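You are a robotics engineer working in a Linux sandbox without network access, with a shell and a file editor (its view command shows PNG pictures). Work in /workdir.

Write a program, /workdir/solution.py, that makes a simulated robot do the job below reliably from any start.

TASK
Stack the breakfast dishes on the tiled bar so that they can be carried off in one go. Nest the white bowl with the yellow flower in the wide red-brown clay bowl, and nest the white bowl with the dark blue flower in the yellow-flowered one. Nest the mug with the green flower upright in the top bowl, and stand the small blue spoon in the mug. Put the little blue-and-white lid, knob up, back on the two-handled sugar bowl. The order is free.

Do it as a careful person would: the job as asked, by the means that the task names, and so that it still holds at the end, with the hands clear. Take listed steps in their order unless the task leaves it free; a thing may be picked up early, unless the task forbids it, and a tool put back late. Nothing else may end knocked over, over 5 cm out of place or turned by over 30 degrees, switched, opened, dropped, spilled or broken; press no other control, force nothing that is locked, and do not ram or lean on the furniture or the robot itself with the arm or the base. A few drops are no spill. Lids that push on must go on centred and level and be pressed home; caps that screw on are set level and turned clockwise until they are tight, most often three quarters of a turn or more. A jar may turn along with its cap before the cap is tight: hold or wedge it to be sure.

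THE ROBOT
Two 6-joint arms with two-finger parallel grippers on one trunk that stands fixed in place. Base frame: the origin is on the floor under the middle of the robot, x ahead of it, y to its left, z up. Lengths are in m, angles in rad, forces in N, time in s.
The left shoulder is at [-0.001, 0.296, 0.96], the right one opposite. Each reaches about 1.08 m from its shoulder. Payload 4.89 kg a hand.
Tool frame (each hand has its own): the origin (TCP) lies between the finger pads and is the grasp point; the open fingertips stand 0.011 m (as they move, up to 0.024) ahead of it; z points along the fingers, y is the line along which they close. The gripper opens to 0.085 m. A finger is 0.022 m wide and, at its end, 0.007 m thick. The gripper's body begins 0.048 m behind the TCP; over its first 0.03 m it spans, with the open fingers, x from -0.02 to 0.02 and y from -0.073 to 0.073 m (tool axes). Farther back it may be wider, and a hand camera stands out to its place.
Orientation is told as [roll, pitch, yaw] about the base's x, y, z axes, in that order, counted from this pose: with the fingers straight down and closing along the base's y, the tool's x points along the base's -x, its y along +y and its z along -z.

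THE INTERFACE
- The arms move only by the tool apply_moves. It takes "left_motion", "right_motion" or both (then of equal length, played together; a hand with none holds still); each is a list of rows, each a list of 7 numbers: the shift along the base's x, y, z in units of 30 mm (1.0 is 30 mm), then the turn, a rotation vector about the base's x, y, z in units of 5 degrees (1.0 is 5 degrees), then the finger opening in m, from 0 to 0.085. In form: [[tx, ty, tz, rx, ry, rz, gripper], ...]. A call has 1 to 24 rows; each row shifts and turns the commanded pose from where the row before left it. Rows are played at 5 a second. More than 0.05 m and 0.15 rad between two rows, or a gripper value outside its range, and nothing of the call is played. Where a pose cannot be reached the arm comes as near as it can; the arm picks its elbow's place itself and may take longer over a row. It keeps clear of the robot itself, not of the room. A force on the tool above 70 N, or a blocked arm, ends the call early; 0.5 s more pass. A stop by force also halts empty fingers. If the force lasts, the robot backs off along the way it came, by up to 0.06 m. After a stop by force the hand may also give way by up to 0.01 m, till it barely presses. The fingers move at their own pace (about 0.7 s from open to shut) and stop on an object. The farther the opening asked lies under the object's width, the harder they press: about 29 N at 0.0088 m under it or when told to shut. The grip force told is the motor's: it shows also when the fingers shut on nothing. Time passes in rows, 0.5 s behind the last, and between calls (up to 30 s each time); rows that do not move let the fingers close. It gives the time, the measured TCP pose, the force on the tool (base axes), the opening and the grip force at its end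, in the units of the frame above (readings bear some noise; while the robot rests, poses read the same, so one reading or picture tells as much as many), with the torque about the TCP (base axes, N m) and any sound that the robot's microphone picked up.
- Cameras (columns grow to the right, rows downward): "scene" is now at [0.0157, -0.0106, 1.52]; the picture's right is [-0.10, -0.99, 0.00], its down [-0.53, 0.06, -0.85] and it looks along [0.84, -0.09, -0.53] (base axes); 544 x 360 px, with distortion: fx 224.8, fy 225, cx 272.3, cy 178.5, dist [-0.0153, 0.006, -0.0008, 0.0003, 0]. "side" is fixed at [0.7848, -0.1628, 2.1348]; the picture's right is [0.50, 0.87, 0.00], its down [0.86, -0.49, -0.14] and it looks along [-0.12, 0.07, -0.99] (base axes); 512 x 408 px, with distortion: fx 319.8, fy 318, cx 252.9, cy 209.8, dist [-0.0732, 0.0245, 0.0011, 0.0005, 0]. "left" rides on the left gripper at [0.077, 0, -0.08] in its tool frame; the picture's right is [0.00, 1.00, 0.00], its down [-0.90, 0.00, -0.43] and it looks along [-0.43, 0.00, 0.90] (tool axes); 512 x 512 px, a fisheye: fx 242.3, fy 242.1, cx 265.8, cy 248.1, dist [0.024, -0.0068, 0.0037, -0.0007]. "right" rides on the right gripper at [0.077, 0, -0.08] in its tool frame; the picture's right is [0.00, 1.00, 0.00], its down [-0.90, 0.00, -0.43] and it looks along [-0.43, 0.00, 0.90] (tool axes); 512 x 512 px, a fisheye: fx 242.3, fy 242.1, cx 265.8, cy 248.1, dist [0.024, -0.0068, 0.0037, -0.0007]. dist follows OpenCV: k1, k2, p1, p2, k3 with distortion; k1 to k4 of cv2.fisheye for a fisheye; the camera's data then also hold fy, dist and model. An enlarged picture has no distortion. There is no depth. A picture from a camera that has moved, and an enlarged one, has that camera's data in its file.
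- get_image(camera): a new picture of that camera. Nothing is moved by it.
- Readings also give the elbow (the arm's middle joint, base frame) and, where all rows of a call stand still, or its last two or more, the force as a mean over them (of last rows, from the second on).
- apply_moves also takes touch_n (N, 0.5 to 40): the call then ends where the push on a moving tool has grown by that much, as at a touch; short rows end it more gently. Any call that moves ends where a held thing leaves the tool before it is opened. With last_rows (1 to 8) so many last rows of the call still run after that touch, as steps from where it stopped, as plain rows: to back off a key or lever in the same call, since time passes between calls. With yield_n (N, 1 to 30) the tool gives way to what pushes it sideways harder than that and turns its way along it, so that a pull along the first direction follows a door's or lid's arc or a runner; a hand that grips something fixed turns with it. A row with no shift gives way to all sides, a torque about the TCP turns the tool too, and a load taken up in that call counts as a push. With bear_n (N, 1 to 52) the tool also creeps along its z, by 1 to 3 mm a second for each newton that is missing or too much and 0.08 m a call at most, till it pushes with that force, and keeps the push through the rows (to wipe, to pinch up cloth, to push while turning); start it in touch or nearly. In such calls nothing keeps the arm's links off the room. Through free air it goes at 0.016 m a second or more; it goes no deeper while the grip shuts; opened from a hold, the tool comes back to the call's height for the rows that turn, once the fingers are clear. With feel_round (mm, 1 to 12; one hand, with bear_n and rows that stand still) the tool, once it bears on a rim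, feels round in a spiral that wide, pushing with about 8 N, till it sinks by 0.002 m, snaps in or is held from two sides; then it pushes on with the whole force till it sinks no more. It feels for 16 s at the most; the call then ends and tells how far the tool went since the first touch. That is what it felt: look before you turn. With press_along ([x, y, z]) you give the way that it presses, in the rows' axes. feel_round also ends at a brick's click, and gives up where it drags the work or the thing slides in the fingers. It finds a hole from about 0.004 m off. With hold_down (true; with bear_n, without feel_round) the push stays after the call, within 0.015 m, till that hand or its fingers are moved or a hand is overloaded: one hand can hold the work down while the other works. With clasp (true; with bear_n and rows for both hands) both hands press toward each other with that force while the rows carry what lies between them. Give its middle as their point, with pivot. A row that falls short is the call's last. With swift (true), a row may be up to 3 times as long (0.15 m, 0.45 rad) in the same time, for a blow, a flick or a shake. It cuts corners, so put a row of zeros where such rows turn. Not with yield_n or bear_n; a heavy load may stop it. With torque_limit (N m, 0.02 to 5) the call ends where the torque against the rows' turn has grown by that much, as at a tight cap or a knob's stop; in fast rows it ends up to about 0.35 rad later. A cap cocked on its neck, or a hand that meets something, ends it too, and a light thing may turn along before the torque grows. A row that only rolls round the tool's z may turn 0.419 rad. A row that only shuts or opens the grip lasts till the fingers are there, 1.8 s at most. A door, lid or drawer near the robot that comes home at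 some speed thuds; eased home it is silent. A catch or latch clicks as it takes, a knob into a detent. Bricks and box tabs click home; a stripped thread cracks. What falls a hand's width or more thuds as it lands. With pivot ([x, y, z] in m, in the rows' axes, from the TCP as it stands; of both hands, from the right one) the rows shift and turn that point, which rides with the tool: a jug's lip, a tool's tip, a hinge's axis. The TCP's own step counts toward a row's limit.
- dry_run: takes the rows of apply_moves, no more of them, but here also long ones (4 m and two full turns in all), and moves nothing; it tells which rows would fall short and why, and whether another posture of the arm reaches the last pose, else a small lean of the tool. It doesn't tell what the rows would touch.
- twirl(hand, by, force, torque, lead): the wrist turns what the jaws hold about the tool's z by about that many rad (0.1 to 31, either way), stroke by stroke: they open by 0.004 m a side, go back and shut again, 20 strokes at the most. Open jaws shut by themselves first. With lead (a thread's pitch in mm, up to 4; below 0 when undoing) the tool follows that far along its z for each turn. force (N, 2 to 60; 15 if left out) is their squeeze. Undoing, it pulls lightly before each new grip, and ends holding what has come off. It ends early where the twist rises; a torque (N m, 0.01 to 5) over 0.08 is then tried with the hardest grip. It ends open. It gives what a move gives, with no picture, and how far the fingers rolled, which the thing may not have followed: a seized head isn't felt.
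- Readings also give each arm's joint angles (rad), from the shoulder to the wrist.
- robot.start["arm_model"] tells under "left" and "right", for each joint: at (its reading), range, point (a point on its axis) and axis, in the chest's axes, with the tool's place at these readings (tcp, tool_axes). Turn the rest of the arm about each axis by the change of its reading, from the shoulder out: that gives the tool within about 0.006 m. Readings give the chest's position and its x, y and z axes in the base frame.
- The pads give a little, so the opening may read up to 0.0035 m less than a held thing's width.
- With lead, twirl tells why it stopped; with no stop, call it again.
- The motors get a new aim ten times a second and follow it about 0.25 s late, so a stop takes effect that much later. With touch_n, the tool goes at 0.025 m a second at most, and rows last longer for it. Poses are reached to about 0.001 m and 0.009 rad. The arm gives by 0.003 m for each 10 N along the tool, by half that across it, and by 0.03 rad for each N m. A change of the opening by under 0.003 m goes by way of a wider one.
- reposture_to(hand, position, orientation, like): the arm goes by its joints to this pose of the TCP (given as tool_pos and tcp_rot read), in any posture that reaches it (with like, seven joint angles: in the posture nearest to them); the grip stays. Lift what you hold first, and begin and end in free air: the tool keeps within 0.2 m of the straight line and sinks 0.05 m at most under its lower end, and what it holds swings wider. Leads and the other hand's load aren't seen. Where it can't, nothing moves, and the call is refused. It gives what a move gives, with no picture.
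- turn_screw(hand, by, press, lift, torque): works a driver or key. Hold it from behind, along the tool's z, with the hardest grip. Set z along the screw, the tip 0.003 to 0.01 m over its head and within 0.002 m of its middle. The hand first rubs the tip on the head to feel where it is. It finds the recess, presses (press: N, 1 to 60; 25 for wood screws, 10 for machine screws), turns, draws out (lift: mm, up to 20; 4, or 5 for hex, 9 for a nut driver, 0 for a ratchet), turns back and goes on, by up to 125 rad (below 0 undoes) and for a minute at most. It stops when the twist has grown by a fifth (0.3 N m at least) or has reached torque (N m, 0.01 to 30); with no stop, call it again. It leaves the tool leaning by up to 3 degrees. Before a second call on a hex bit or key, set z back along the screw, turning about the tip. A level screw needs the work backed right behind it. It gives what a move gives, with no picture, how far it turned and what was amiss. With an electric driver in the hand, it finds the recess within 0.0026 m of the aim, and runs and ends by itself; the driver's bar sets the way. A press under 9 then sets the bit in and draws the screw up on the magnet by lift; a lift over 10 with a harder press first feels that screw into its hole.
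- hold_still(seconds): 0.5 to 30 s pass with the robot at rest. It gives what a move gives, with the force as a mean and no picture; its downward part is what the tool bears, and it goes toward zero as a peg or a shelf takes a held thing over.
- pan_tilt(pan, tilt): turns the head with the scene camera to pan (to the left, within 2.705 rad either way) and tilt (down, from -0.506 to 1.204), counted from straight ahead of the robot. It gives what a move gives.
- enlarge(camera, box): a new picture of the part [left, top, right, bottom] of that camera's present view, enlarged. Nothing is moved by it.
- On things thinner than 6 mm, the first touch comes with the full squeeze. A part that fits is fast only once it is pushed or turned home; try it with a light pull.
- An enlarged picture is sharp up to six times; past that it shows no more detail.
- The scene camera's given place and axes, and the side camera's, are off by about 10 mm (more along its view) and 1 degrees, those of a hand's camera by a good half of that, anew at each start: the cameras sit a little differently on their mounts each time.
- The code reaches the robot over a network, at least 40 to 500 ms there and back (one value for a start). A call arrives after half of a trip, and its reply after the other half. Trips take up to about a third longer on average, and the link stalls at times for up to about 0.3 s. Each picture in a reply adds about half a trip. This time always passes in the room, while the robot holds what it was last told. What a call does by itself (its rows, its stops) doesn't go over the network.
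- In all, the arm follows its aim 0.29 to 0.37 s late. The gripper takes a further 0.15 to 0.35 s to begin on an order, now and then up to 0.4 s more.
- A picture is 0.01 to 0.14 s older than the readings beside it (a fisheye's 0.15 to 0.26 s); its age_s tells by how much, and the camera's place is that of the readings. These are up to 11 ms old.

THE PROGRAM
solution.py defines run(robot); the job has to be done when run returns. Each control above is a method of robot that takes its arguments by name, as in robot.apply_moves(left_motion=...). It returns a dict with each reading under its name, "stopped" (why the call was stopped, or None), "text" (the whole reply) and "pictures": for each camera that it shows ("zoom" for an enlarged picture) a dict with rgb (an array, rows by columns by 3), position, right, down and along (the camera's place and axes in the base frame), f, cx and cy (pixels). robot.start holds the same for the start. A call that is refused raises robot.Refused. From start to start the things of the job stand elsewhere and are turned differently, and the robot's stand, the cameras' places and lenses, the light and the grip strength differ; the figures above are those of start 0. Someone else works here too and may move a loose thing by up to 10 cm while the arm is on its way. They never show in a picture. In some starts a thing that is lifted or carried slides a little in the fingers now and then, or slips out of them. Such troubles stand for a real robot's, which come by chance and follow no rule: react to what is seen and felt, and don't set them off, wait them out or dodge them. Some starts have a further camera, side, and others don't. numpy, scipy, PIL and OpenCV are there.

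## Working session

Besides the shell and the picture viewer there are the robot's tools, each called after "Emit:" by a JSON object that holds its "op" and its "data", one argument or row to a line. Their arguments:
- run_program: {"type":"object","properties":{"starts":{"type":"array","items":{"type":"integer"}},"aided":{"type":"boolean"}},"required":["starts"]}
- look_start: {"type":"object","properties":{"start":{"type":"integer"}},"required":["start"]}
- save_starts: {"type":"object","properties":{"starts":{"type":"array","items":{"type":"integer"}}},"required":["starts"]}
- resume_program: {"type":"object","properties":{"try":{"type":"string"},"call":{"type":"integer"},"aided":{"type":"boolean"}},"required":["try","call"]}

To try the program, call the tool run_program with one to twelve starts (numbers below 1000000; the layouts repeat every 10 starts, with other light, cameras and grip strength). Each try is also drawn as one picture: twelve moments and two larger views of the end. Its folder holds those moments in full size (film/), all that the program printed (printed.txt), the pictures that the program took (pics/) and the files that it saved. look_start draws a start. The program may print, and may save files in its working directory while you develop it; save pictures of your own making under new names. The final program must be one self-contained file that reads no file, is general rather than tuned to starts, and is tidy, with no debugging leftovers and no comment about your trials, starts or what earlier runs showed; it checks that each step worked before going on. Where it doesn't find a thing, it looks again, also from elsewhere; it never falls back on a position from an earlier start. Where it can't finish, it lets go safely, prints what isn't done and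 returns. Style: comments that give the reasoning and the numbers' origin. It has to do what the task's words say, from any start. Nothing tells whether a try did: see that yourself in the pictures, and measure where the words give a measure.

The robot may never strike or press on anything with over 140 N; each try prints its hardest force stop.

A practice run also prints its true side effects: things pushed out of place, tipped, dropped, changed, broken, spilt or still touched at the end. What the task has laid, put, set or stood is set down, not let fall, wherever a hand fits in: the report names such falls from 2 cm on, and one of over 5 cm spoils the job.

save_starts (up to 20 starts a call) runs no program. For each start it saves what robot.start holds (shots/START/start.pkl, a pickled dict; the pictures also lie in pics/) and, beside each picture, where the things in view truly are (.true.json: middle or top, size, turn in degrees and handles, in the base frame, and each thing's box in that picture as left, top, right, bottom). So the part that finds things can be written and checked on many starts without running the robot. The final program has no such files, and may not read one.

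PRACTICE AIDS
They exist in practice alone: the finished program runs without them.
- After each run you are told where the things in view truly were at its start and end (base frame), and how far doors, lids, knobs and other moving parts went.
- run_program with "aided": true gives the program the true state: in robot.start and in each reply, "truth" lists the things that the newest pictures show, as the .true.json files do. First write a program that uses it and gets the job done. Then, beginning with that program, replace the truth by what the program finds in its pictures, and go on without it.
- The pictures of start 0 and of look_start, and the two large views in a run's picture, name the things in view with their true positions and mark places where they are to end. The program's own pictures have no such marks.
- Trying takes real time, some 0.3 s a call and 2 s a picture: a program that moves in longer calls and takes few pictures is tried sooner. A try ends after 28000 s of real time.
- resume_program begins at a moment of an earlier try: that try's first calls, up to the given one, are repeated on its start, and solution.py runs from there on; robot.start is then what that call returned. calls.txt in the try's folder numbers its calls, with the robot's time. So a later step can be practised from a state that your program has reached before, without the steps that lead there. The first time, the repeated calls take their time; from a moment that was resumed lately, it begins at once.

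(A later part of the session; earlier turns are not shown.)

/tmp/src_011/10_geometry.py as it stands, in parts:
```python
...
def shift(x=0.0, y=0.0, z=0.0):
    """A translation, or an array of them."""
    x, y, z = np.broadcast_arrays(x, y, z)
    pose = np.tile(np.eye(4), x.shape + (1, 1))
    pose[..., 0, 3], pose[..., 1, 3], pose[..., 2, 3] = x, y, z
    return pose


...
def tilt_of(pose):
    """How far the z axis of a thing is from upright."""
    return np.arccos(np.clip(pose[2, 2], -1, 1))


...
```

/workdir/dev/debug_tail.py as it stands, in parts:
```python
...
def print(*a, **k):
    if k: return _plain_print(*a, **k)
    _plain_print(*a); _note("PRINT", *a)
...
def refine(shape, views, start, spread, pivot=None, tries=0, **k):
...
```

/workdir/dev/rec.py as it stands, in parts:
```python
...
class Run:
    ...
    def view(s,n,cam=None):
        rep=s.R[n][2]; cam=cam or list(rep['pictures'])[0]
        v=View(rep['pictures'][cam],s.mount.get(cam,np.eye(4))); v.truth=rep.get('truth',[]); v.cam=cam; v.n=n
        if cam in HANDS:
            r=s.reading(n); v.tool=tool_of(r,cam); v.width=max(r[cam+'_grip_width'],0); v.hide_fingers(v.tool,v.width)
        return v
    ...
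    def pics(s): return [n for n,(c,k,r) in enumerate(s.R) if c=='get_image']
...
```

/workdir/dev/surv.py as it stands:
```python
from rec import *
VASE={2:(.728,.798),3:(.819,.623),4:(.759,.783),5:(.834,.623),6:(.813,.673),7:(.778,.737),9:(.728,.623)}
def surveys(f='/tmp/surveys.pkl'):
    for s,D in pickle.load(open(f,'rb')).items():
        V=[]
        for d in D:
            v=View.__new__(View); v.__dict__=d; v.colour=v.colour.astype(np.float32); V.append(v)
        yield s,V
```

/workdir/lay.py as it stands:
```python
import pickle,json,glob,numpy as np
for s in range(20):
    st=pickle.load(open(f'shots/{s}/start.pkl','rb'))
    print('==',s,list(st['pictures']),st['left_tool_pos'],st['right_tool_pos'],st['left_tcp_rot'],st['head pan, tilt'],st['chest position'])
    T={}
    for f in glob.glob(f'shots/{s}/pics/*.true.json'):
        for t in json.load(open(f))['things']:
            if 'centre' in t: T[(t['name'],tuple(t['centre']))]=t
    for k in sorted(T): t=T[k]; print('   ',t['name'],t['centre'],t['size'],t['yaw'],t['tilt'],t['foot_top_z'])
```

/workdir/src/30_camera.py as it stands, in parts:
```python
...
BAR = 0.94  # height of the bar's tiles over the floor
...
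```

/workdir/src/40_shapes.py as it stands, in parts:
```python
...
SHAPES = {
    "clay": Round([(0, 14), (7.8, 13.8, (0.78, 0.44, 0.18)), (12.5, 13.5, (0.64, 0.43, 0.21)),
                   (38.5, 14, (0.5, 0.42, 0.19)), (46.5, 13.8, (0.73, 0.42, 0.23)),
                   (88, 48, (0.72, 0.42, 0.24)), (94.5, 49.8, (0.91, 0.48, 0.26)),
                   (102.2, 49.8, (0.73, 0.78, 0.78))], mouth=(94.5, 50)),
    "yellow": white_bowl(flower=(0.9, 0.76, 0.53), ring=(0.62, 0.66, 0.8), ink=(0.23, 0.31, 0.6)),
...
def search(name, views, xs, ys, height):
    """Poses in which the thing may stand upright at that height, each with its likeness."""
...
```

```bash
cd /workdir/runs; awk '/CHAOS drop/{c++} c>=2' 016_start76/trace.txt | cut -c1-175 | grep -v "best_fits.* 0\.4[0-9] " | head -90
```

```text
[ 56 187.6] CHAOS drop at row 10 of 16
[ 57 192.9] right 14 rows  [0.4987, -0.0615, 1.0976] F [-0.4, -0.3, 0.9] T [-0.02, -0.02, 0.01] w 0.0159 0.2  
[ 58 195.0] right 3 rows  [0.4986, -0.0612, 1.0978] F [0.09, -0.05, 0.01] T [-0.02, 0.0, 0.04] w 0.0 19.4  
[ 58 195.0] PRINT Setback: the held thing left the tool (practice drop).
[ 59 197.2] right 3 rows  [0.4986, -0.0612, 1.0978] F [0.15, 0.01, -0.02] T [-0.01, 0.03, -0.01] w 0.0359 0.0  
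[ 60 199.9] right 8 rows  [0.4839, -0.0688, 1.1167] F [-0.1, 0.06, -0.11] T [-0.02, -0.01, -0.02] w 0.0359 0.0  
[ 61 202.2] right 6 rows  [0.4517, -0.0786, 1.1488] F [-0.17, -0.09, -0.19] T [-0.02, 0.0, -0.05] w 0.0359 0.0  
[ 61 202.2] PRINT Looking round for the blue-flowered bowl.
[ 62 206.2] right 14 rows  [0.5863, -0.0268, 1.1638] F [-0.03, 0.09, -0.25] T [0.0, -0.01, 0.01] w 0.0359 0.1  
[ 64 209.0] right 5 rows  [0.587, 0.0629, 1.1645] F [0.35, 0.57, 0.44] T [-0.02, -0.01, 0.01] w 0.0359 0.1  
[ 65 209.0]   fit locate blue 0.69 at [ 0.5578 -0.0216  0.9543] tilt 0.5 ERR [1.6 0.5 0.3] truetilt 0
[ 65 209.0] SEATED blue False [-18.7  13.  -14.8] 0.5
[ 65 209.0] HOLD blue left lean 44 rel 44 az 160 handle 150 joints [ 0.6  0.1  2.2  3.1  1.8 -1.4]
[ 66 225.7] right 18 rows  [0.3005, -0.4183, 1.3034] F [-1.19, -0.7, -0.13] T [-0.01, -0.01, -0.01] w 0.0359 0.0  
[ 67 230.8] left 20 rows  [0.4349, 0.0257, 1.0625] F [0.39, -0.81, 0.35] T [-0.01, -0.01, 0.03] w 0.016 0.1  
[ 68 230.8]   fit sight blue 0.66 at [ 0.5552 -0.0219  0.9544] tilt 0.1 ERR [-0.8  0.1  0.4] truetilt 0
[ 69 234.3] left 7 rows  [0.4485, 0.0165, 1.0443] F [-0.03, 0.02, -0.13] T [0.01, 0.02, -0.01] w 0.016 0.1  
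[ 70 236.0] left 3 rows  [0.4508, 0.0163, 1.0435] F [-0.32, -0.3, -0.06] T [0.01, 0.01, -0.03] w 0.016 0.0  
[ 71 238.9] left 10 rows 2.5 [0.4757, 0.0063, 1.0167] F [-0.88, 1.07, 2.15] T [0.0, 0.03, 0.01] w 0.016 0.0 stopped in row 10 (left hand): the force on the tool changed by as 
[ 71 238.9] PRINT Setback: the fingers met something on their way to the blue-flowered bowl.
[ 72 240.6] left 3 rows  [0.4756, 0.0063, 1.0167] F [0.12, 0.0, 0.36] T [0.02, -0.01, -0.05] w 0.016 0.1  
[ 73 243.2] left 8 rows  [0.459, 0.0127, 1.0358] F [0.14, -0.04, 0.18] T [0.03, 0.02, -0.01] w 0.016 0.0  
[ 74 245.5] left 6 rows  [0.4298, 0.0228, 1.0656] F [-0.25, -0.08, 0.0] T [-0.02, -0.01, -0.01] w 0.016 0.0  
[ 74 245.5] SEATED blue False [-21.3  12.7 -14.6] 0.1
[ 74 245.5] HOLD blue left lean 44 rel 44 az -150 handle 150 joints [ 0.9  0.4  1.6  2.2  2.3 -0.2]
[ 75 249.4] left 13 rows  [0.4415, -0.0883, 1.0657] F [0.34, -0.59, -0.4] T [0.02, -0.02, 0.0] w 0.016 0.0  
[ 76 249.4]   fit sight blue 0.67 at [ 0.5554 -0.0221  0.9543] tilt 0.3 ERR [-0.5  0.   0.3] truetilt 0
[ 77 253.0] left 8 rows  [0.4585, -0.0776, 1.0437] F [0.26, -0.06, 0.21] T [-0.02, 0.05, -0.01] w 0.016 0.1  
[ 78 256.1] left 11 rows 2.5 [0.4812, -0.0649, 1.0166] F [0.1, -0.2, 0.9] T [0.03, -0.01, -0.06] w 0.016 0.1 stopped in row 10 (left hand): the force on the tool changed by as
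[ 78 256.1] PRINT Setback: the fingers met something on their way to the blue-flowered bowl.
[ 79 257.7] left 3 rows  [0.481, -0.0649, 1.0166] F [-0.02, 0.39, 0.45] T [0.02, -0.03, -0.01] w 0.016 0.1  
[ 80 260.4] left 8 rows  [0.466, -0.0734, 1.0342] F [-0.3, 0.32, 0.08] T [0.02, 0.01, 0.03] w 0.016 0.0  
[ 81 262.7] left 6 rows  [0.439, -0.0892, 1.0682] F [-0.21, 0.19, 0.39] T [0.0, -0.02, -0.02] w 0.016 0.1  
[ 81 262.7] SEATED blue False [-21.1  12.5 -14.8] 0.3
[ 81 262.7] HOLD blue left lean 44 rel 44 az 50 handle 150 joints [ 0.2  0.5  1.3  1.4  0.9 -0.7]
[ 82 268.0] left 20 rows  [0.6404, 0.0803, 1.0633] F [0.12, -0.08, -0.34] T [-0.02, 0.01, -0.04] w 0.016 0.1  
[ 83 268.0]   fit sight blue 0.67 at [ 0.5557 -0.0211  0.9541] tilt 0.1 ERR [-0.3  0.9  0.1] truetilt 0
[ 84 271.4] left 7 rows  [0.6283, 0.0642, 1.044] F [0.06, -0.19, 0.01] T [-0.01, -0.01, 0.01] w 0.016 0.1  
[ 85 274.8] left 11 rows 2.5 [0.6093, 0.0423, 1.0154] F [0.03, -0.23, -0.21] T [0.03, 0.04, 0.01] w 0.016 0.0  
[ 86 274.8]   fit sight blue 0.65 at [ 0.5555 -0.0218  0.9538] tilt 0.3 ERR [-0.5  0.  -0.2] truetilt 0
[ 87 278.1] left 3 rows  [0.6094, 0.0422, 1.0156] F [0.46, -0.05, 1.78] T [0.0, 0.14, -0.01] w 0.0044 22.0  
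[ 88 280.5] left 7 rows  [0.6085, 0.0422, 1.0497] F [0.04, 0.13, -3.08] T [0.17, -0.18, 0.0] w 0.0045 22.0  
[ 89 280.5]   fit look blue 0.93 at [ 0.5537 -0.0177  0.9843] tilt 6.1 ERR [-1.3  0.1  0.1] truetilt 6
[ 90 284.5] left 7 rows  [0.6325, 0.0291, 1.0984] F [-0.04, -0.48, -3.02] T [0.17, -0.17, -0.02] w 0.0045 21.7  
[ 91 284.5]   fit look blue 0.95 at [ 0.5764 -0.0338  1.0375] tilt 0.1 ERR [-0.5  0.3 -0.5] truetilt 0
[ 91 284.5]   fit sight yellow 0.10 at [ 0.5798 -0.0396  0.9543] tilt 0.5 ERR [  2.6  -5.4 -83.7] truetilt 0
[ 91 284.5] PRINT Looking round for the yellow-flowered bowl.
[ 92 288.5] left 6 rows  [0.6339, 0.0294, 1.1778] F [-0.14, 0.08, -2.43] T [0.17, -0.16, -0.02] w 0.0045 21.6  
[ 93 288.5]   fit look blue 0.95 at [ 0.578  -0.0336  1.1167] tilt 0.2 ERR [-0.9 -0.6 -0.3] truetilt 0
[ 94 292.2] left 6 rows  [0.6316, 0.1181, 1.178] F [-0.03, 0.29, -3.28] T [0.15, -0.17, 0.02] w 0.0045 21.8  
[ 95 292.2]   fit look blue 0.95 at [0.5757 0.0551 1.117 ] tilt 0.3 ERR [-1.2  0.2 -0. ] truetilt 0
[ 95 292.2]   fit best_fits yellow 0.55 at [ 0.6337 -0.2415  0.94  ] tilt 0.0 ERR [ -37.3 -134.5  -10. ] truetilt 24
[ 95 292.2]   fit best_fits yellow 0.56 at [ 0.6325 -0.2226  0.9543] tilt 0.0 ERR [ -38.5 -115.6    4.3] truetilt 24
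[ 95 292.2]   fit locate yellow 0.19 at [ 0.6157 -0.0631  0.9649] tilt 6.4 ERR [-53.9  41.   14.7] truetilt 24
[ 96 307.5] left 16 rows  [0.6162, -0.1399, 1.0983] F [0.07, -0.32, -3.19] T [0.25, -0.01, 0.01] w 0.0045 22.0  
[ 97 307.5]   fit look blue 0.93 at [ 0.6314 -0.2224  1.0372] tilt 0.3 ERR [-0.7 -0.3  0.2] truetilt 0
[ 97 307.5]   fit sight yellow 0.04 at [ 0.6322 -0.2224  0.9543] tilt 0.0 ERR [  0.2  -0.4 -82.7] truetilt 0
[ 97 307.5] PRINT Looking round for the yellow-flowered bowl.
[ 98 311.5] left 6 rows  [0.6181, -0.1399, 1.1783] F [0.07, -0.19, -2.61] T [0.24, 0.03, -0.02] w 0.0045 22.0  
[ 99 311.5]   fit look blue 0.93 at [ 0.6333 -0.2222  1.1172] tilt 0.3 ERR [-0.9 -1.1  0.2] truetilt 0
[100 315.1] left 6 rows  [0.6151, -0.0498, 1.1785] F [0.09, 0.56, -3.04] T [0.29, 0.03, -0.03] w 0.0045 21.8  
[101 315.1]   fit look blue 0.93 at [ 0.6303 -0.1323  1.1173] tilt 0.4 ERR [-0.8 -0.2  0.3] truetilt 0
[101 315.1]   fit locate yellow 0.16 at [ 0.6546 -0.2066  0.9483] tilt 6.6 ERR [-13.8 -97.6  -1.9] truetilt 24
[102 328.9] left 7 rows  [0.5257, -0.1401, 1.1795] F [-0.15, -0.29, -2.85] T [0.24, 0.05, -0.03] w 0.0045 21.2  
[103 328.9]   fit look blue 0.92 at [ 0.541  -0.2224  1.1181] tilt 0.3 ERR [-1.2 -0.4  0.1] truetilt 0
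[103 328.9]   fit locate yellow 0.13 at [ 0.6538 -0.2094  0.9438] tilt 11.6 ERR [-12.2 -99.3  -6.8] truetilt 24
[104 351.9] left 7 rows  [0.6158, -0.2298, 1.178] F [0.59, -0.37, -2.92] T [0.25, 0.05, -0.01] w 0.0045 22.2  
[105 351.9]   fit look blue 0.93 at [ 0.6309 -0.312   1.1168] tilt 0.3 ERR [-0.3 -0.  -0.2] truetilt 0
[105 351.9]   fit locate yellow 0.11 at [ 0.6517 -0.2076  0.9441] tilt 11.4 ERR [-14.  -98.5  -6.5] truetilt 24
[106 377.5] left 7 rows  [0.7077, -0.1406, 1.1786] F [0.24, 0.14, -2.98] T [0.22, 0.05, 0.01] w 0.0045 22.1  
[107 377.5]   fit look blue 0.92 at [ 0.7227 -0.223   1.1174] tilt 0.4 ERR [-0.5  0.   0.4] truetilt 0
[107 377.5]   fit locate yellow 0.09 at [ 0.6564 -0.2112  0.944 ] tilt 12.0 ERR [ -10.  -100.3   -6.7] truetilt 24
[107 377.5] PRINT Setback: the yellow-flowered bowl is not near its last place.
[107 377.5] SETDOWN blue
[108 410.2] left 10 rows  [0.8078, -0.19, 1.03] F [0.27, -0.05, -3.33] T [0.25, 0.03, -0.01] w 0.0045 21.2  
[109 414.1] left 22 rows 2 [0.8075, -0.1898, 1.001] F [-0.8, 0.7, -2.3] T [0.18, 0.02, 0.0] w 0.0043 21.9 stopped in row 15 (left hand): the force on the tool changed by as mu
[110 416.2] left 5 rows  [0.8081, -0.1918, 1.0031] F [0.06, 0.11, -0.54] T [-0.01, -0.02, -0.03] w 0.011 0.1  
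[111 418.9] left 8 rows  [0.8049, -0.1737, 1.0202] F [0.1, -0.26, 0.05] T [0.04, 0.02, 0.05] w 0.011 0.0  
[112 421.2] left 6 rows  [0.7978, -0.1411, 1.0513] F [-0.39, 0.13, -0.11] T [0.02, 0.0, 0.02] w 0.011 0.1  
[112 421.2]   set at [ 0.823 -0.273  0.94 ]
[112 421.2] PRINT Looking round for the yellow-flowered bowl.
[113 425.5] left 15 rows  [0.5846, -0.1699, 1.1539] F [0.1, 0.42, 0.17] T [0.0, -0.01, 0.02] w 0.011 0.0  
[115 428.4] left 5 rows  [0.587, -0.0804, 1.1538] F [-0.48, 0.67, -0.18] T [0.01, 0.02, 0.03] w 0.011 0.1  
[116 428.4]   fit best_fits yellow 0.85 at [ 0.8227 -0.2741  0.94  ] tilt 0.0 ERR [-1.3 -1.1  0. ] truetilt 0
[116 428.4]   fit locate yellow 0.11 at [ 0.637  -0.2219  0.9449] tilt 12.1 ERR [ -28.9 -111.7   -5.8] truetilt 24
[116 428.4] SEATED blue False [ -0.    1.1 -15. ] 0.0
[116 428.4] HOLD blue right lean 44 rel 44 az 130 handle 150 joints [0.  0.3 1.9 3.  1.6 1.6]
[117 443.1] left 18 rows  [0.302, 0.4201, 1.3013] F [-0.6, 0.82, -0.03] T [-0.03, -0.01, -0.01] w 0.011 0.1  
[118 448.4] right 20 rows  [0.6911, -0.2728, 1.0513] F [0.17, 0.13, 0.06] T [0.02, 0.01, -0.01] w 0.0168 0.1  
[119 448.4]   fit sight blue 0.64 at [ 0.8257 -0.2736  0.94  ] tilt 0.0 ERR [ 1.7 -0.6  0. ] truetilt 0
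```

View /workdir/runs/016_start76/film.png

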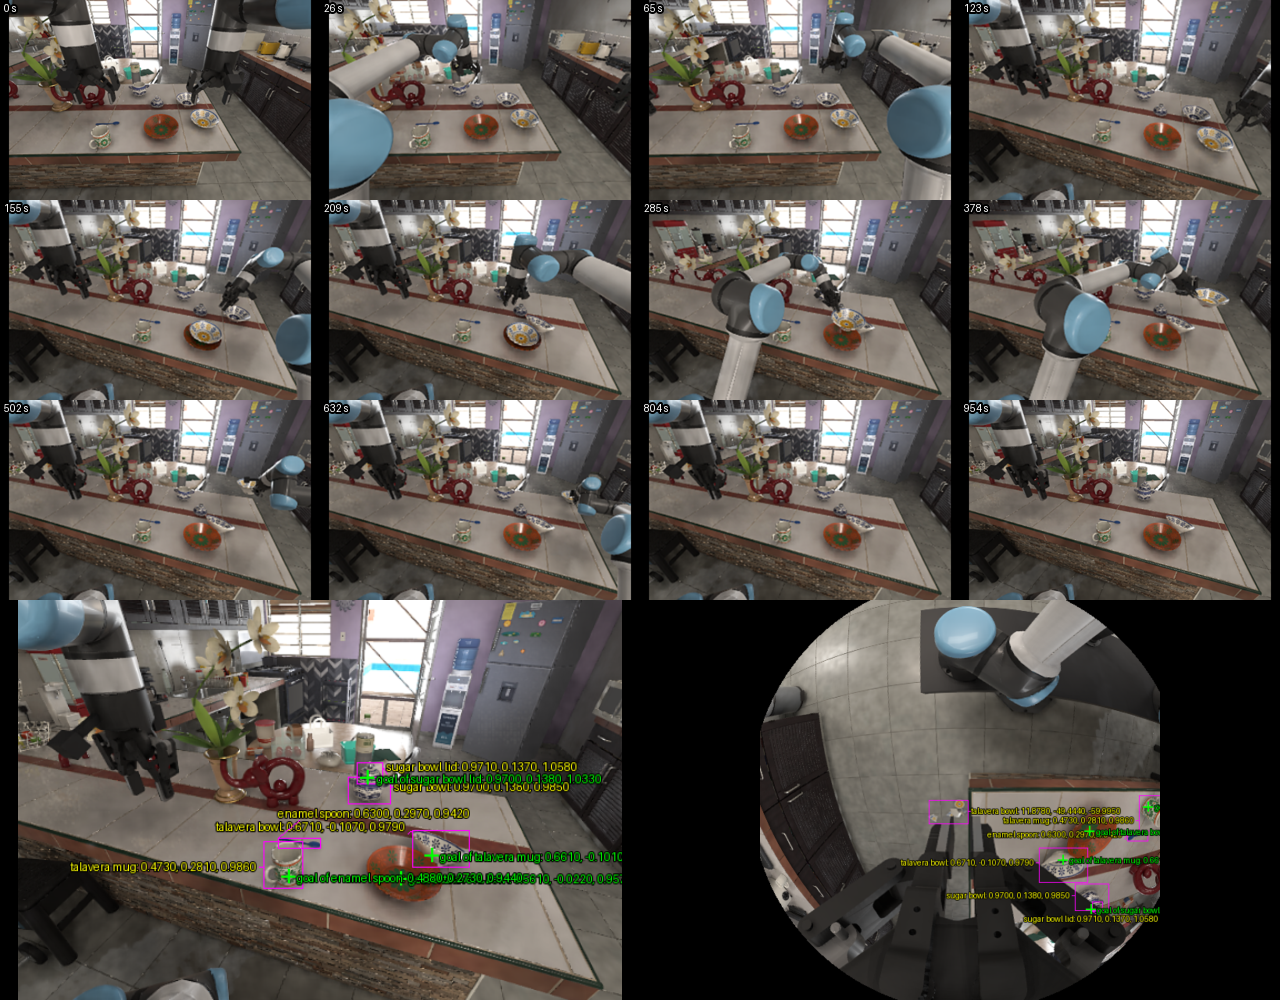

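```bash
cd /workdir/runs; for d in 016_start7[789] 016_start8*; do echo "== $d"; awk '/CHAOS drop|held thing left the tool;/{p=1; print; next} p&&/ rows /&&!r{print; r=1} p&&/HOLD|SEATED|nowhere/{print; p=0; r=0} p&&/fit (best_fits|locate)|standing/&&!/ 0\.[0-4][0-9] at/{print}' $d/trace.txt | cut -c1-120 | uniq -w 45; done
```

```text
== 016_start77
[ 38 123.7] CHAOS drop at row 2 of 15
[ 39 126.8] right 6 rows  [0.6252, -0.2998, 1.076] F [0.8, -1.2, 0.1] T [-0.07, -0.03, 0.0] w 0.0158 0.3  
[ 47 140.6]   fit best_fits yellow 0.86 at [ 0.601  -0.2976  0.94  ] tilt 0.0 ERR [-1.  -0.6  0. ] truetilt 0
[ 47 140.6] HOLD yellow right lean 44 rel 44 az -50 handle 100 joints [-0.3  0.6  1.2  1.1  1.2  2. ]
[ 92 238.5] CHAOS drop at row 5 of 20
[ 93 242.2] right 9 rows  [0.6252, -0.1787, 1.0642] F [0.6, 0.2, -0.3] T [0.01, -0.02, 0.0] w 0.0181 0.1  
[101 256.6]   fit best_fits blue 0.88 at [ 0.7611 -0.203   0.94  ] tilt 0.0 ERR [-0.9 -1.   0. ] truetilt 0
[101 256.6] HOLD blue right lean 44 rel 44 az -160 handle 100 joints [-0.   0.2  2.1  3.1  1.3  1.3]
[134 327.0] left 12 rows  [0.9246, 0.0728, 1.1421] F [-0.6, -0.2, 0.3] T [0.01, 0.0, 0.0] w 0.0001 17.2 stopped in row 9
[134 327.0] PRINT Setback: stopped in row 9 (left hand): the held thing left the tool; the commanded pose is now the mea
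[135 329.6] left 3 rows  [0.9248, 0.0719, 1.1414] F [0.01, -0.14, -0.08] T [0.01, 0.01, 0.01] w 0.0604 0.0  
[141 338.6]   fit best_fits lid 0.68 at [ 0.9003 -0.0253  0.94  ] tilt 0.0 ERR [ 1.3 -0.3  0. ] truetilt 0
[141 338.6] HOLD lid left lean 35 rel 35 az 120 handle 100 joints [ 0.2  0.9  0.7  2.1  1.1 -0.7]
[206 489.6] CHAOS drop at row 9 of 14
[207 493.7] left 13 rows  [0.5027, 0.117, 1.0712] F [0.9, -0.8, 0.6] T [0.02, 0.01, -0.02] w 0.0221 0.1  
[215 508.7]   fit best_fits spoon 0.95 at [0.5088 0.1561 0.94  ] tilt 0.0 ERR [0.8 1.1 0. ] truetilt 0
[215 508.7] HOLD spoon left lean 28 rel 28 az 180 handle 100 joints [ 0.6  0.2  2.   2.2  2.1 -1.7]
== 016_start78
[ 38 137.5] CHAOS drop at row 3 of 13
[ 39 141.2] right 7 rows  [0.5404, -0.2301, 1.0984] F [0.1, -0.7, -0.6] T [-0.01, 0.01, -0.01] w 0.0161 0.0  
[ 47 155.9]   fit best_fits yellow 0.88 at [ 0.5201 -0.2432  0.94  ] tilt 0.0 ERR [ 0.1 -1.2  0. ] truetilt 0
[ 47 155.9]   fit best_fits yellow 0.52 at [ 0.5136 -0.2333  0.954 ] tilt 0.0 ERR [-6.4  8.7 14. ] truetilt 0
[ 47 155.9] HOLD yellow right lean 44 rel 44 az -50 handle 100 joints [-0.2  0.4  1.5  1.2  1.1  2.1]
[ 78 236.3] CHAOS drop at row 8 of 19
[ 79 241.1] right 12 rows  [0.4458, -0.1971, 1.0981] F [-0.2, 0.4, -0.4] T [0.0, 0.01, 0.0] w 0.0168 0.1  
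[ 87 256.9]   fit best_fits blue 0.89 at [ 0.5734 -0.2389  0.94  ] tilt 0.0 ERR [ 0.4 -0.9  0. ] truetilt 0
[ 87 256.9] HOLD blue right lean 44 rel 44 az -50 handle 100 joints [-0.2  0.5  1.3  1.2  1.1  2.1]
[166 451.3] CHAOS drop at row 7 of 15
[167 455.5] left 11 rows  [0.4641, 0.122, 1.036] F [-0.4, -0.5, 0.3] T [0.03, -0.02, 0.04] w 0.0219 0.0  
[175 471.0]   fit best_fits spoon 0.95 at [0.4768 0.1329 0.94  ] tilt 0.0 ERR [-0.2 -0.1  0. ] truetilt 0
[175 471.0] HOLD spoon left lean 28 rel 28 az 180 handle 100 joints [0.1 0.3 1.6 1.5 1.3 0.5]
== 016_start79
[ 39 138.3] CHAOS drop at row 9 of 13
[ 40 143.1] right 13 rows  [0.5408, -0.1423, 1.074] F [-0.28, 0.53, 0.44] T [0.0, 0.01, -0.03] w 0.016 0.1  
[ 48 157.9]   fit best_fits yellow 0.52 at [ 0.4718 -0.1222  0.94  ] tilt 0.0 ERR [ -0.2   0.8 -14. ] truetilt 0
[ 48 157.9]   fit best_fits yellow 0.88 at [ 0.471  -0.1212  0.954 ] tilt 0.0 ERR [-1.   1.8  0. ] truetilt 0
[ 48 157.9]   fit locate yellow 0.88 at [ 0.4709 -0.1212  0.954 ] tilt 0.1 ERR [-1.   1.8  0. ] truetilt 0
[ 48 157.9] SEATED yellow True [ 7.2 -8.8  0. ] 0.1
[ 58 186.1] CHAOS drop at row 12 of 24
[ 59 191.8] right 16 rows  [0.5152, -0.2195, 1.0993] F [0.2, 0.5, -0.1] T [-0.03, 0.01, -0.03] w 0.016 0.0  
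[ 67 207.7]   fit best_fits blue 0.85 at [ 0.6513 -0.2476  0.94  ] tilt 0.0 ERR [-0.7  2.4  0. ] truetilt 0
[ 67 207.7] HOLD blue right lean 44 rel 44 az -50 handle 260 joints [-0.2  0.7  1.   1.1  1.1  2.1]
[145 385.0] CHAOS drop at row 17 of 21
[146 391.1] left 21 rows  [0.4136, 0.224, 1.0417] F [0.16, -0.49, 0.17] T [0.03, -0.01, 0.01] w 0.0223 0.0  
[154 406.8]   fit best_fits spoon 0.95 at [0.3927 0.2312 0.94  ] tilt 0.0 ERR [0.7 0.2 1. ] truetilt 180
[154 406.8]   fit best_fits spoon 0.52 at [0.3961 0.2342 0.94  ] tilt 0.0 ERR [4.1 3.2 1. ] truetilt 180
[154 406.8] HOLD spoon left lean 28 rel 28 az 180 handle 260 joints [-0.1  0.   2.   1.6  1.3  0.5]
== 016_start80
[ 44 138.9] CHAOS drop at row 8 of 12
[ 45 143.2] right 12 rows  [0.6495, -0.1125, 1.0738] F [0.38, 0.25, -0.38] T [0.0, -0.04, -0.02] w 0.0159 0.1  
[ 53 156.8]   fit best_fits yellow 0.53 at [ 0.6047 -0.062   0.94  ] tilt 0.0 ERR [  5.7   2.  -14. ] truetilt 0
[ 53 156.8]   fit best_fits yellow 0.90 at [ 0.5982 -0.0626  0.954 ] tilt 0.0 ERR [-0.8  1.4  0. ] truetilt 0
[ 53 156.8]   fit locate yellow 0.90 at [ 0.5983 -0.0627  0.9539] tilt 0.4 ERR [-0.8  1.4 -0.1] truetilt 0
[ 53 156.8] SEATED yellow True [ 1.1 -9.7  0. ] 0.0
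[ 63 183.8] CHAOS drop at row 7 of 19
[ 64 187.9] right 11 rows  [0.6578, -0.1621, 1.0965] F [0.1, 0.1, 0.6] T [-0.02, 0.01, 0.02] w 0.0157 0.0  
[ 72 202.1]   fit best_fits blue 0.88 at [ 0.7925 -0.1744  0.94  ] tilt 0.0 ERR [-1.5  0.6  0. ] truetilt 0
[ 72 202.1] HOLD blue right lean 44 rel 44 az -150 handle 190 joints [-0.   0.3  2.   3.   1.2  1.2]
[144 348.6] CHAOS drop at row 10 of 15
[145 351.3] left 14 rows  [0.6268, 0.2931, 1.0087] F [-0.1, 0.5, -0.7] T [-0.1, 0.03, -0.03] w 0.0 34.2 stopped in row 8
[146 352.7] left 3 rows  [0.6269, 0.2925, 1.0106] F [0.05, 0.25, 0.01] T [0.01, 0.0, -0.02] w 0.0 34.2  
[153 364.0]   fit best_fits spoon 0.97 at [0.6525 0.3272 0.94  ] tilt 0.0 ERR [-0.5 -0.8  0. ] truetilt 0
[153 364.0]   fit best_fits spoon 0.96 at [0.6524 0.3272 0.94  ] tilt 0.0 ERR [-0.6 -0.8  0. ] truetilt 0
[153 364.0] HOLD spoon left lean 15 rel 15 az -180 handle 190 joints [-0.2  0.4  1.4  1.7  1.4  0.6]
== 016_start81
[ 38 137.5] CHAOS drop at row 12 of 16
[ 39 143.2] right 16 rows  [0.6073, -0.0812, 1.075] F [0.2, 0.39, 0.32] T [-0.03, 0.04, -0.01] w 0.018 0.1  
[ 47 159.0]   fit best_fits yellow 0.54 at [ 0.5513 -0.041   0.94  ] tilt 0.0 ERR [  5.3  -1.  -14. ] truetilt 0
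[ 47 159.0]   fit best_fits yellow 0.86 at [ 0.5449 -0.0402  0.954 ] tilt 0.0 ERR [-1.1 -0.2  0. ] truetilt 0
[ 47 159.0]   fit locate yellow 0.87 at [ 0.545  -0.0403  0.9536] tilt 0.2 ERR [-1.  -0.2 -0.4] truetilt 0
[ 47 159.0] SEATED yellow True [  1.9 -11.3  -0.4] 0.2
[ 56 188.3] CHAOS drop at row 10 of 20
[ 57 193.6] right 14 rows  [0.5549, -0.1198, 1.0968] F [-0.5, -0.1, -0.2] T [-0.01, -0.02, -0.01] w 0.0161 0.0  
[ 65 209.9]   fit best_fits blue 0.88 at [ 0.6933 -0.1554  0.94  ] tilt 0.0 ERR [-0.7 -0.4  0. ] truetilt 0
[ 65 209.9] HOLD blue right lean 44 rel 44 az -150 handle 30 joints [0.  0.1 2.2 3.  1.2 1.2]
[142 385.1] CHAOS drop at row 17 of 21
[143 391.5] left 21 rows  [0.5273, -0.0193, 1.286] F [-0.01, -0.39, 0.35] T [-0.01, 0.01, 0.0] w 0.0222 0.0  
[190 511.6]   fit best_fits spoon 0.50 at [1.0231 0.2757 0.94  ] tilt 0.0 ERR [512.1 253.7 -85. ] truetilt 122
[201 543.0] PRINT Setback: the spoon is nowhere to be seen.
```

```bash
cd /workdir/dev; export OMP_NUM_THREADS=1; cat > t.tmp.py <<'E'
from lay import *
r=Run('016_start76'); A=[r.view(n) for n in (63,65)]
q=Run('016_start81'); P=[n for n in q.pics() if 146<n<158]; print(P); B=[q.view(n) for n in P]
ims=[np.clip(v.rgb*1.2,0,255).astype(np.uint8) for v in A+B[:4]]
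cv2.imwrite('/tmp/a.png',np.vstack([np.hstack(ims[i:i+3]) for i in (0,3)])[...,::-1])
print([t for t in B[0].truth if 'spoon' in t['name']]); print([t for t in A[0].truth if t['name']=='talavera bowl'])
sh=SHAPES['blue']; area=[(c-.22,c+.22) for c in (.577,-.034)]
for z in (BAR,.955,.97):
    for p,l in search('blue',A,*area,z):
        t0=time.time(); p2,l2=refine(sh,A,p,[.012,.012,.01,.25,.25,0],pivot=p@shift(z=.045),tries=3000,steps=(.008,.004,.002))
        print(z,p[:3,3],round(float(l),2),'->',(p2@shift(z=.029))[:3,3],round(np.degrees(tilt_of(p2))),round(float(l2),2),round(time.time()-t0,1))
E
python t.tmp.py
```

```text
[149, 151, 153, 155, 157]
[{'name': 'enamel spoon', 'centre': [0.511, 0.022, 1.027], 'size': [0.141, 0.028, 0.004], 'yaw': -92.0, 'tilt': 122, 'foot_top_z': [0.978, 1.076]}]
[{'name': 'talavera bowl', 'centre': [0.556, -0.022, 0.983], 'size': [0.16, 0.16, 0.058], 'yaw': -46.0, 'tilt': 0, 'foot_top_z': [0.954, 1.012]}, {'name': 'talavera bowl', 'centre': [0.671, -0.107, 0.979], 'size': [0.16, 0.16, 0.058], 'yaw': 26.0, 'tilt': 25, 'foot_top_z': [0.906, 1.052]}]
0.94 [ 0.6735 -0.1052  0.94  ] 0.34 -> [ 0.6724 -0.1064  0.9785] 25 0.86 1.1
0.94 [ 0.6929 -0.137   0.94  ] 0.23 -> [ 0.6725 -0.1065  0.9784] 25 0.86 1.1
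0.94 [0.4173 0.1824 0.94  ] 0.12 -> [0.4279 0.1622 0.9618] 39 0.08 1.1
0.94 [0.7834 0.1827 0.94  ] 0.11 -> [0.7823 0.1846 0.9704] 10 0.13 1.1
0.94 [ 0.7928 -0.0444  0.94  ] 0.14 -> [ 0.7977 -0.0461  0.9636] 3 0.16 1.2
0.955 [ 0.6652 -0.1023  0.955 ] 0.3 -> [ 0.6723 -0.1063  0.9788] 25 0.86 1.1
0.97 [0.7878 0.0282 0.97  ] 0.28 -> [0.7759 0.0276 0.9944] 21 0.03 1.1
0.97 [0.7512 0.156  0.97  ] 0.13 -> [0.7506 0.1557 1.0032] 4 0.14 1.1
0.97 [ 0.6454 -0.0905  0.97  ] 0.17 -> [ 0.672  -0.1062  0.9791] 25 0.86 1.1
0.97 [ 0.7551 -0.2358  0.97  ] 0.12 -> [ 0.757  -0.2328  0.996 ] 8 0.13 1.1
```

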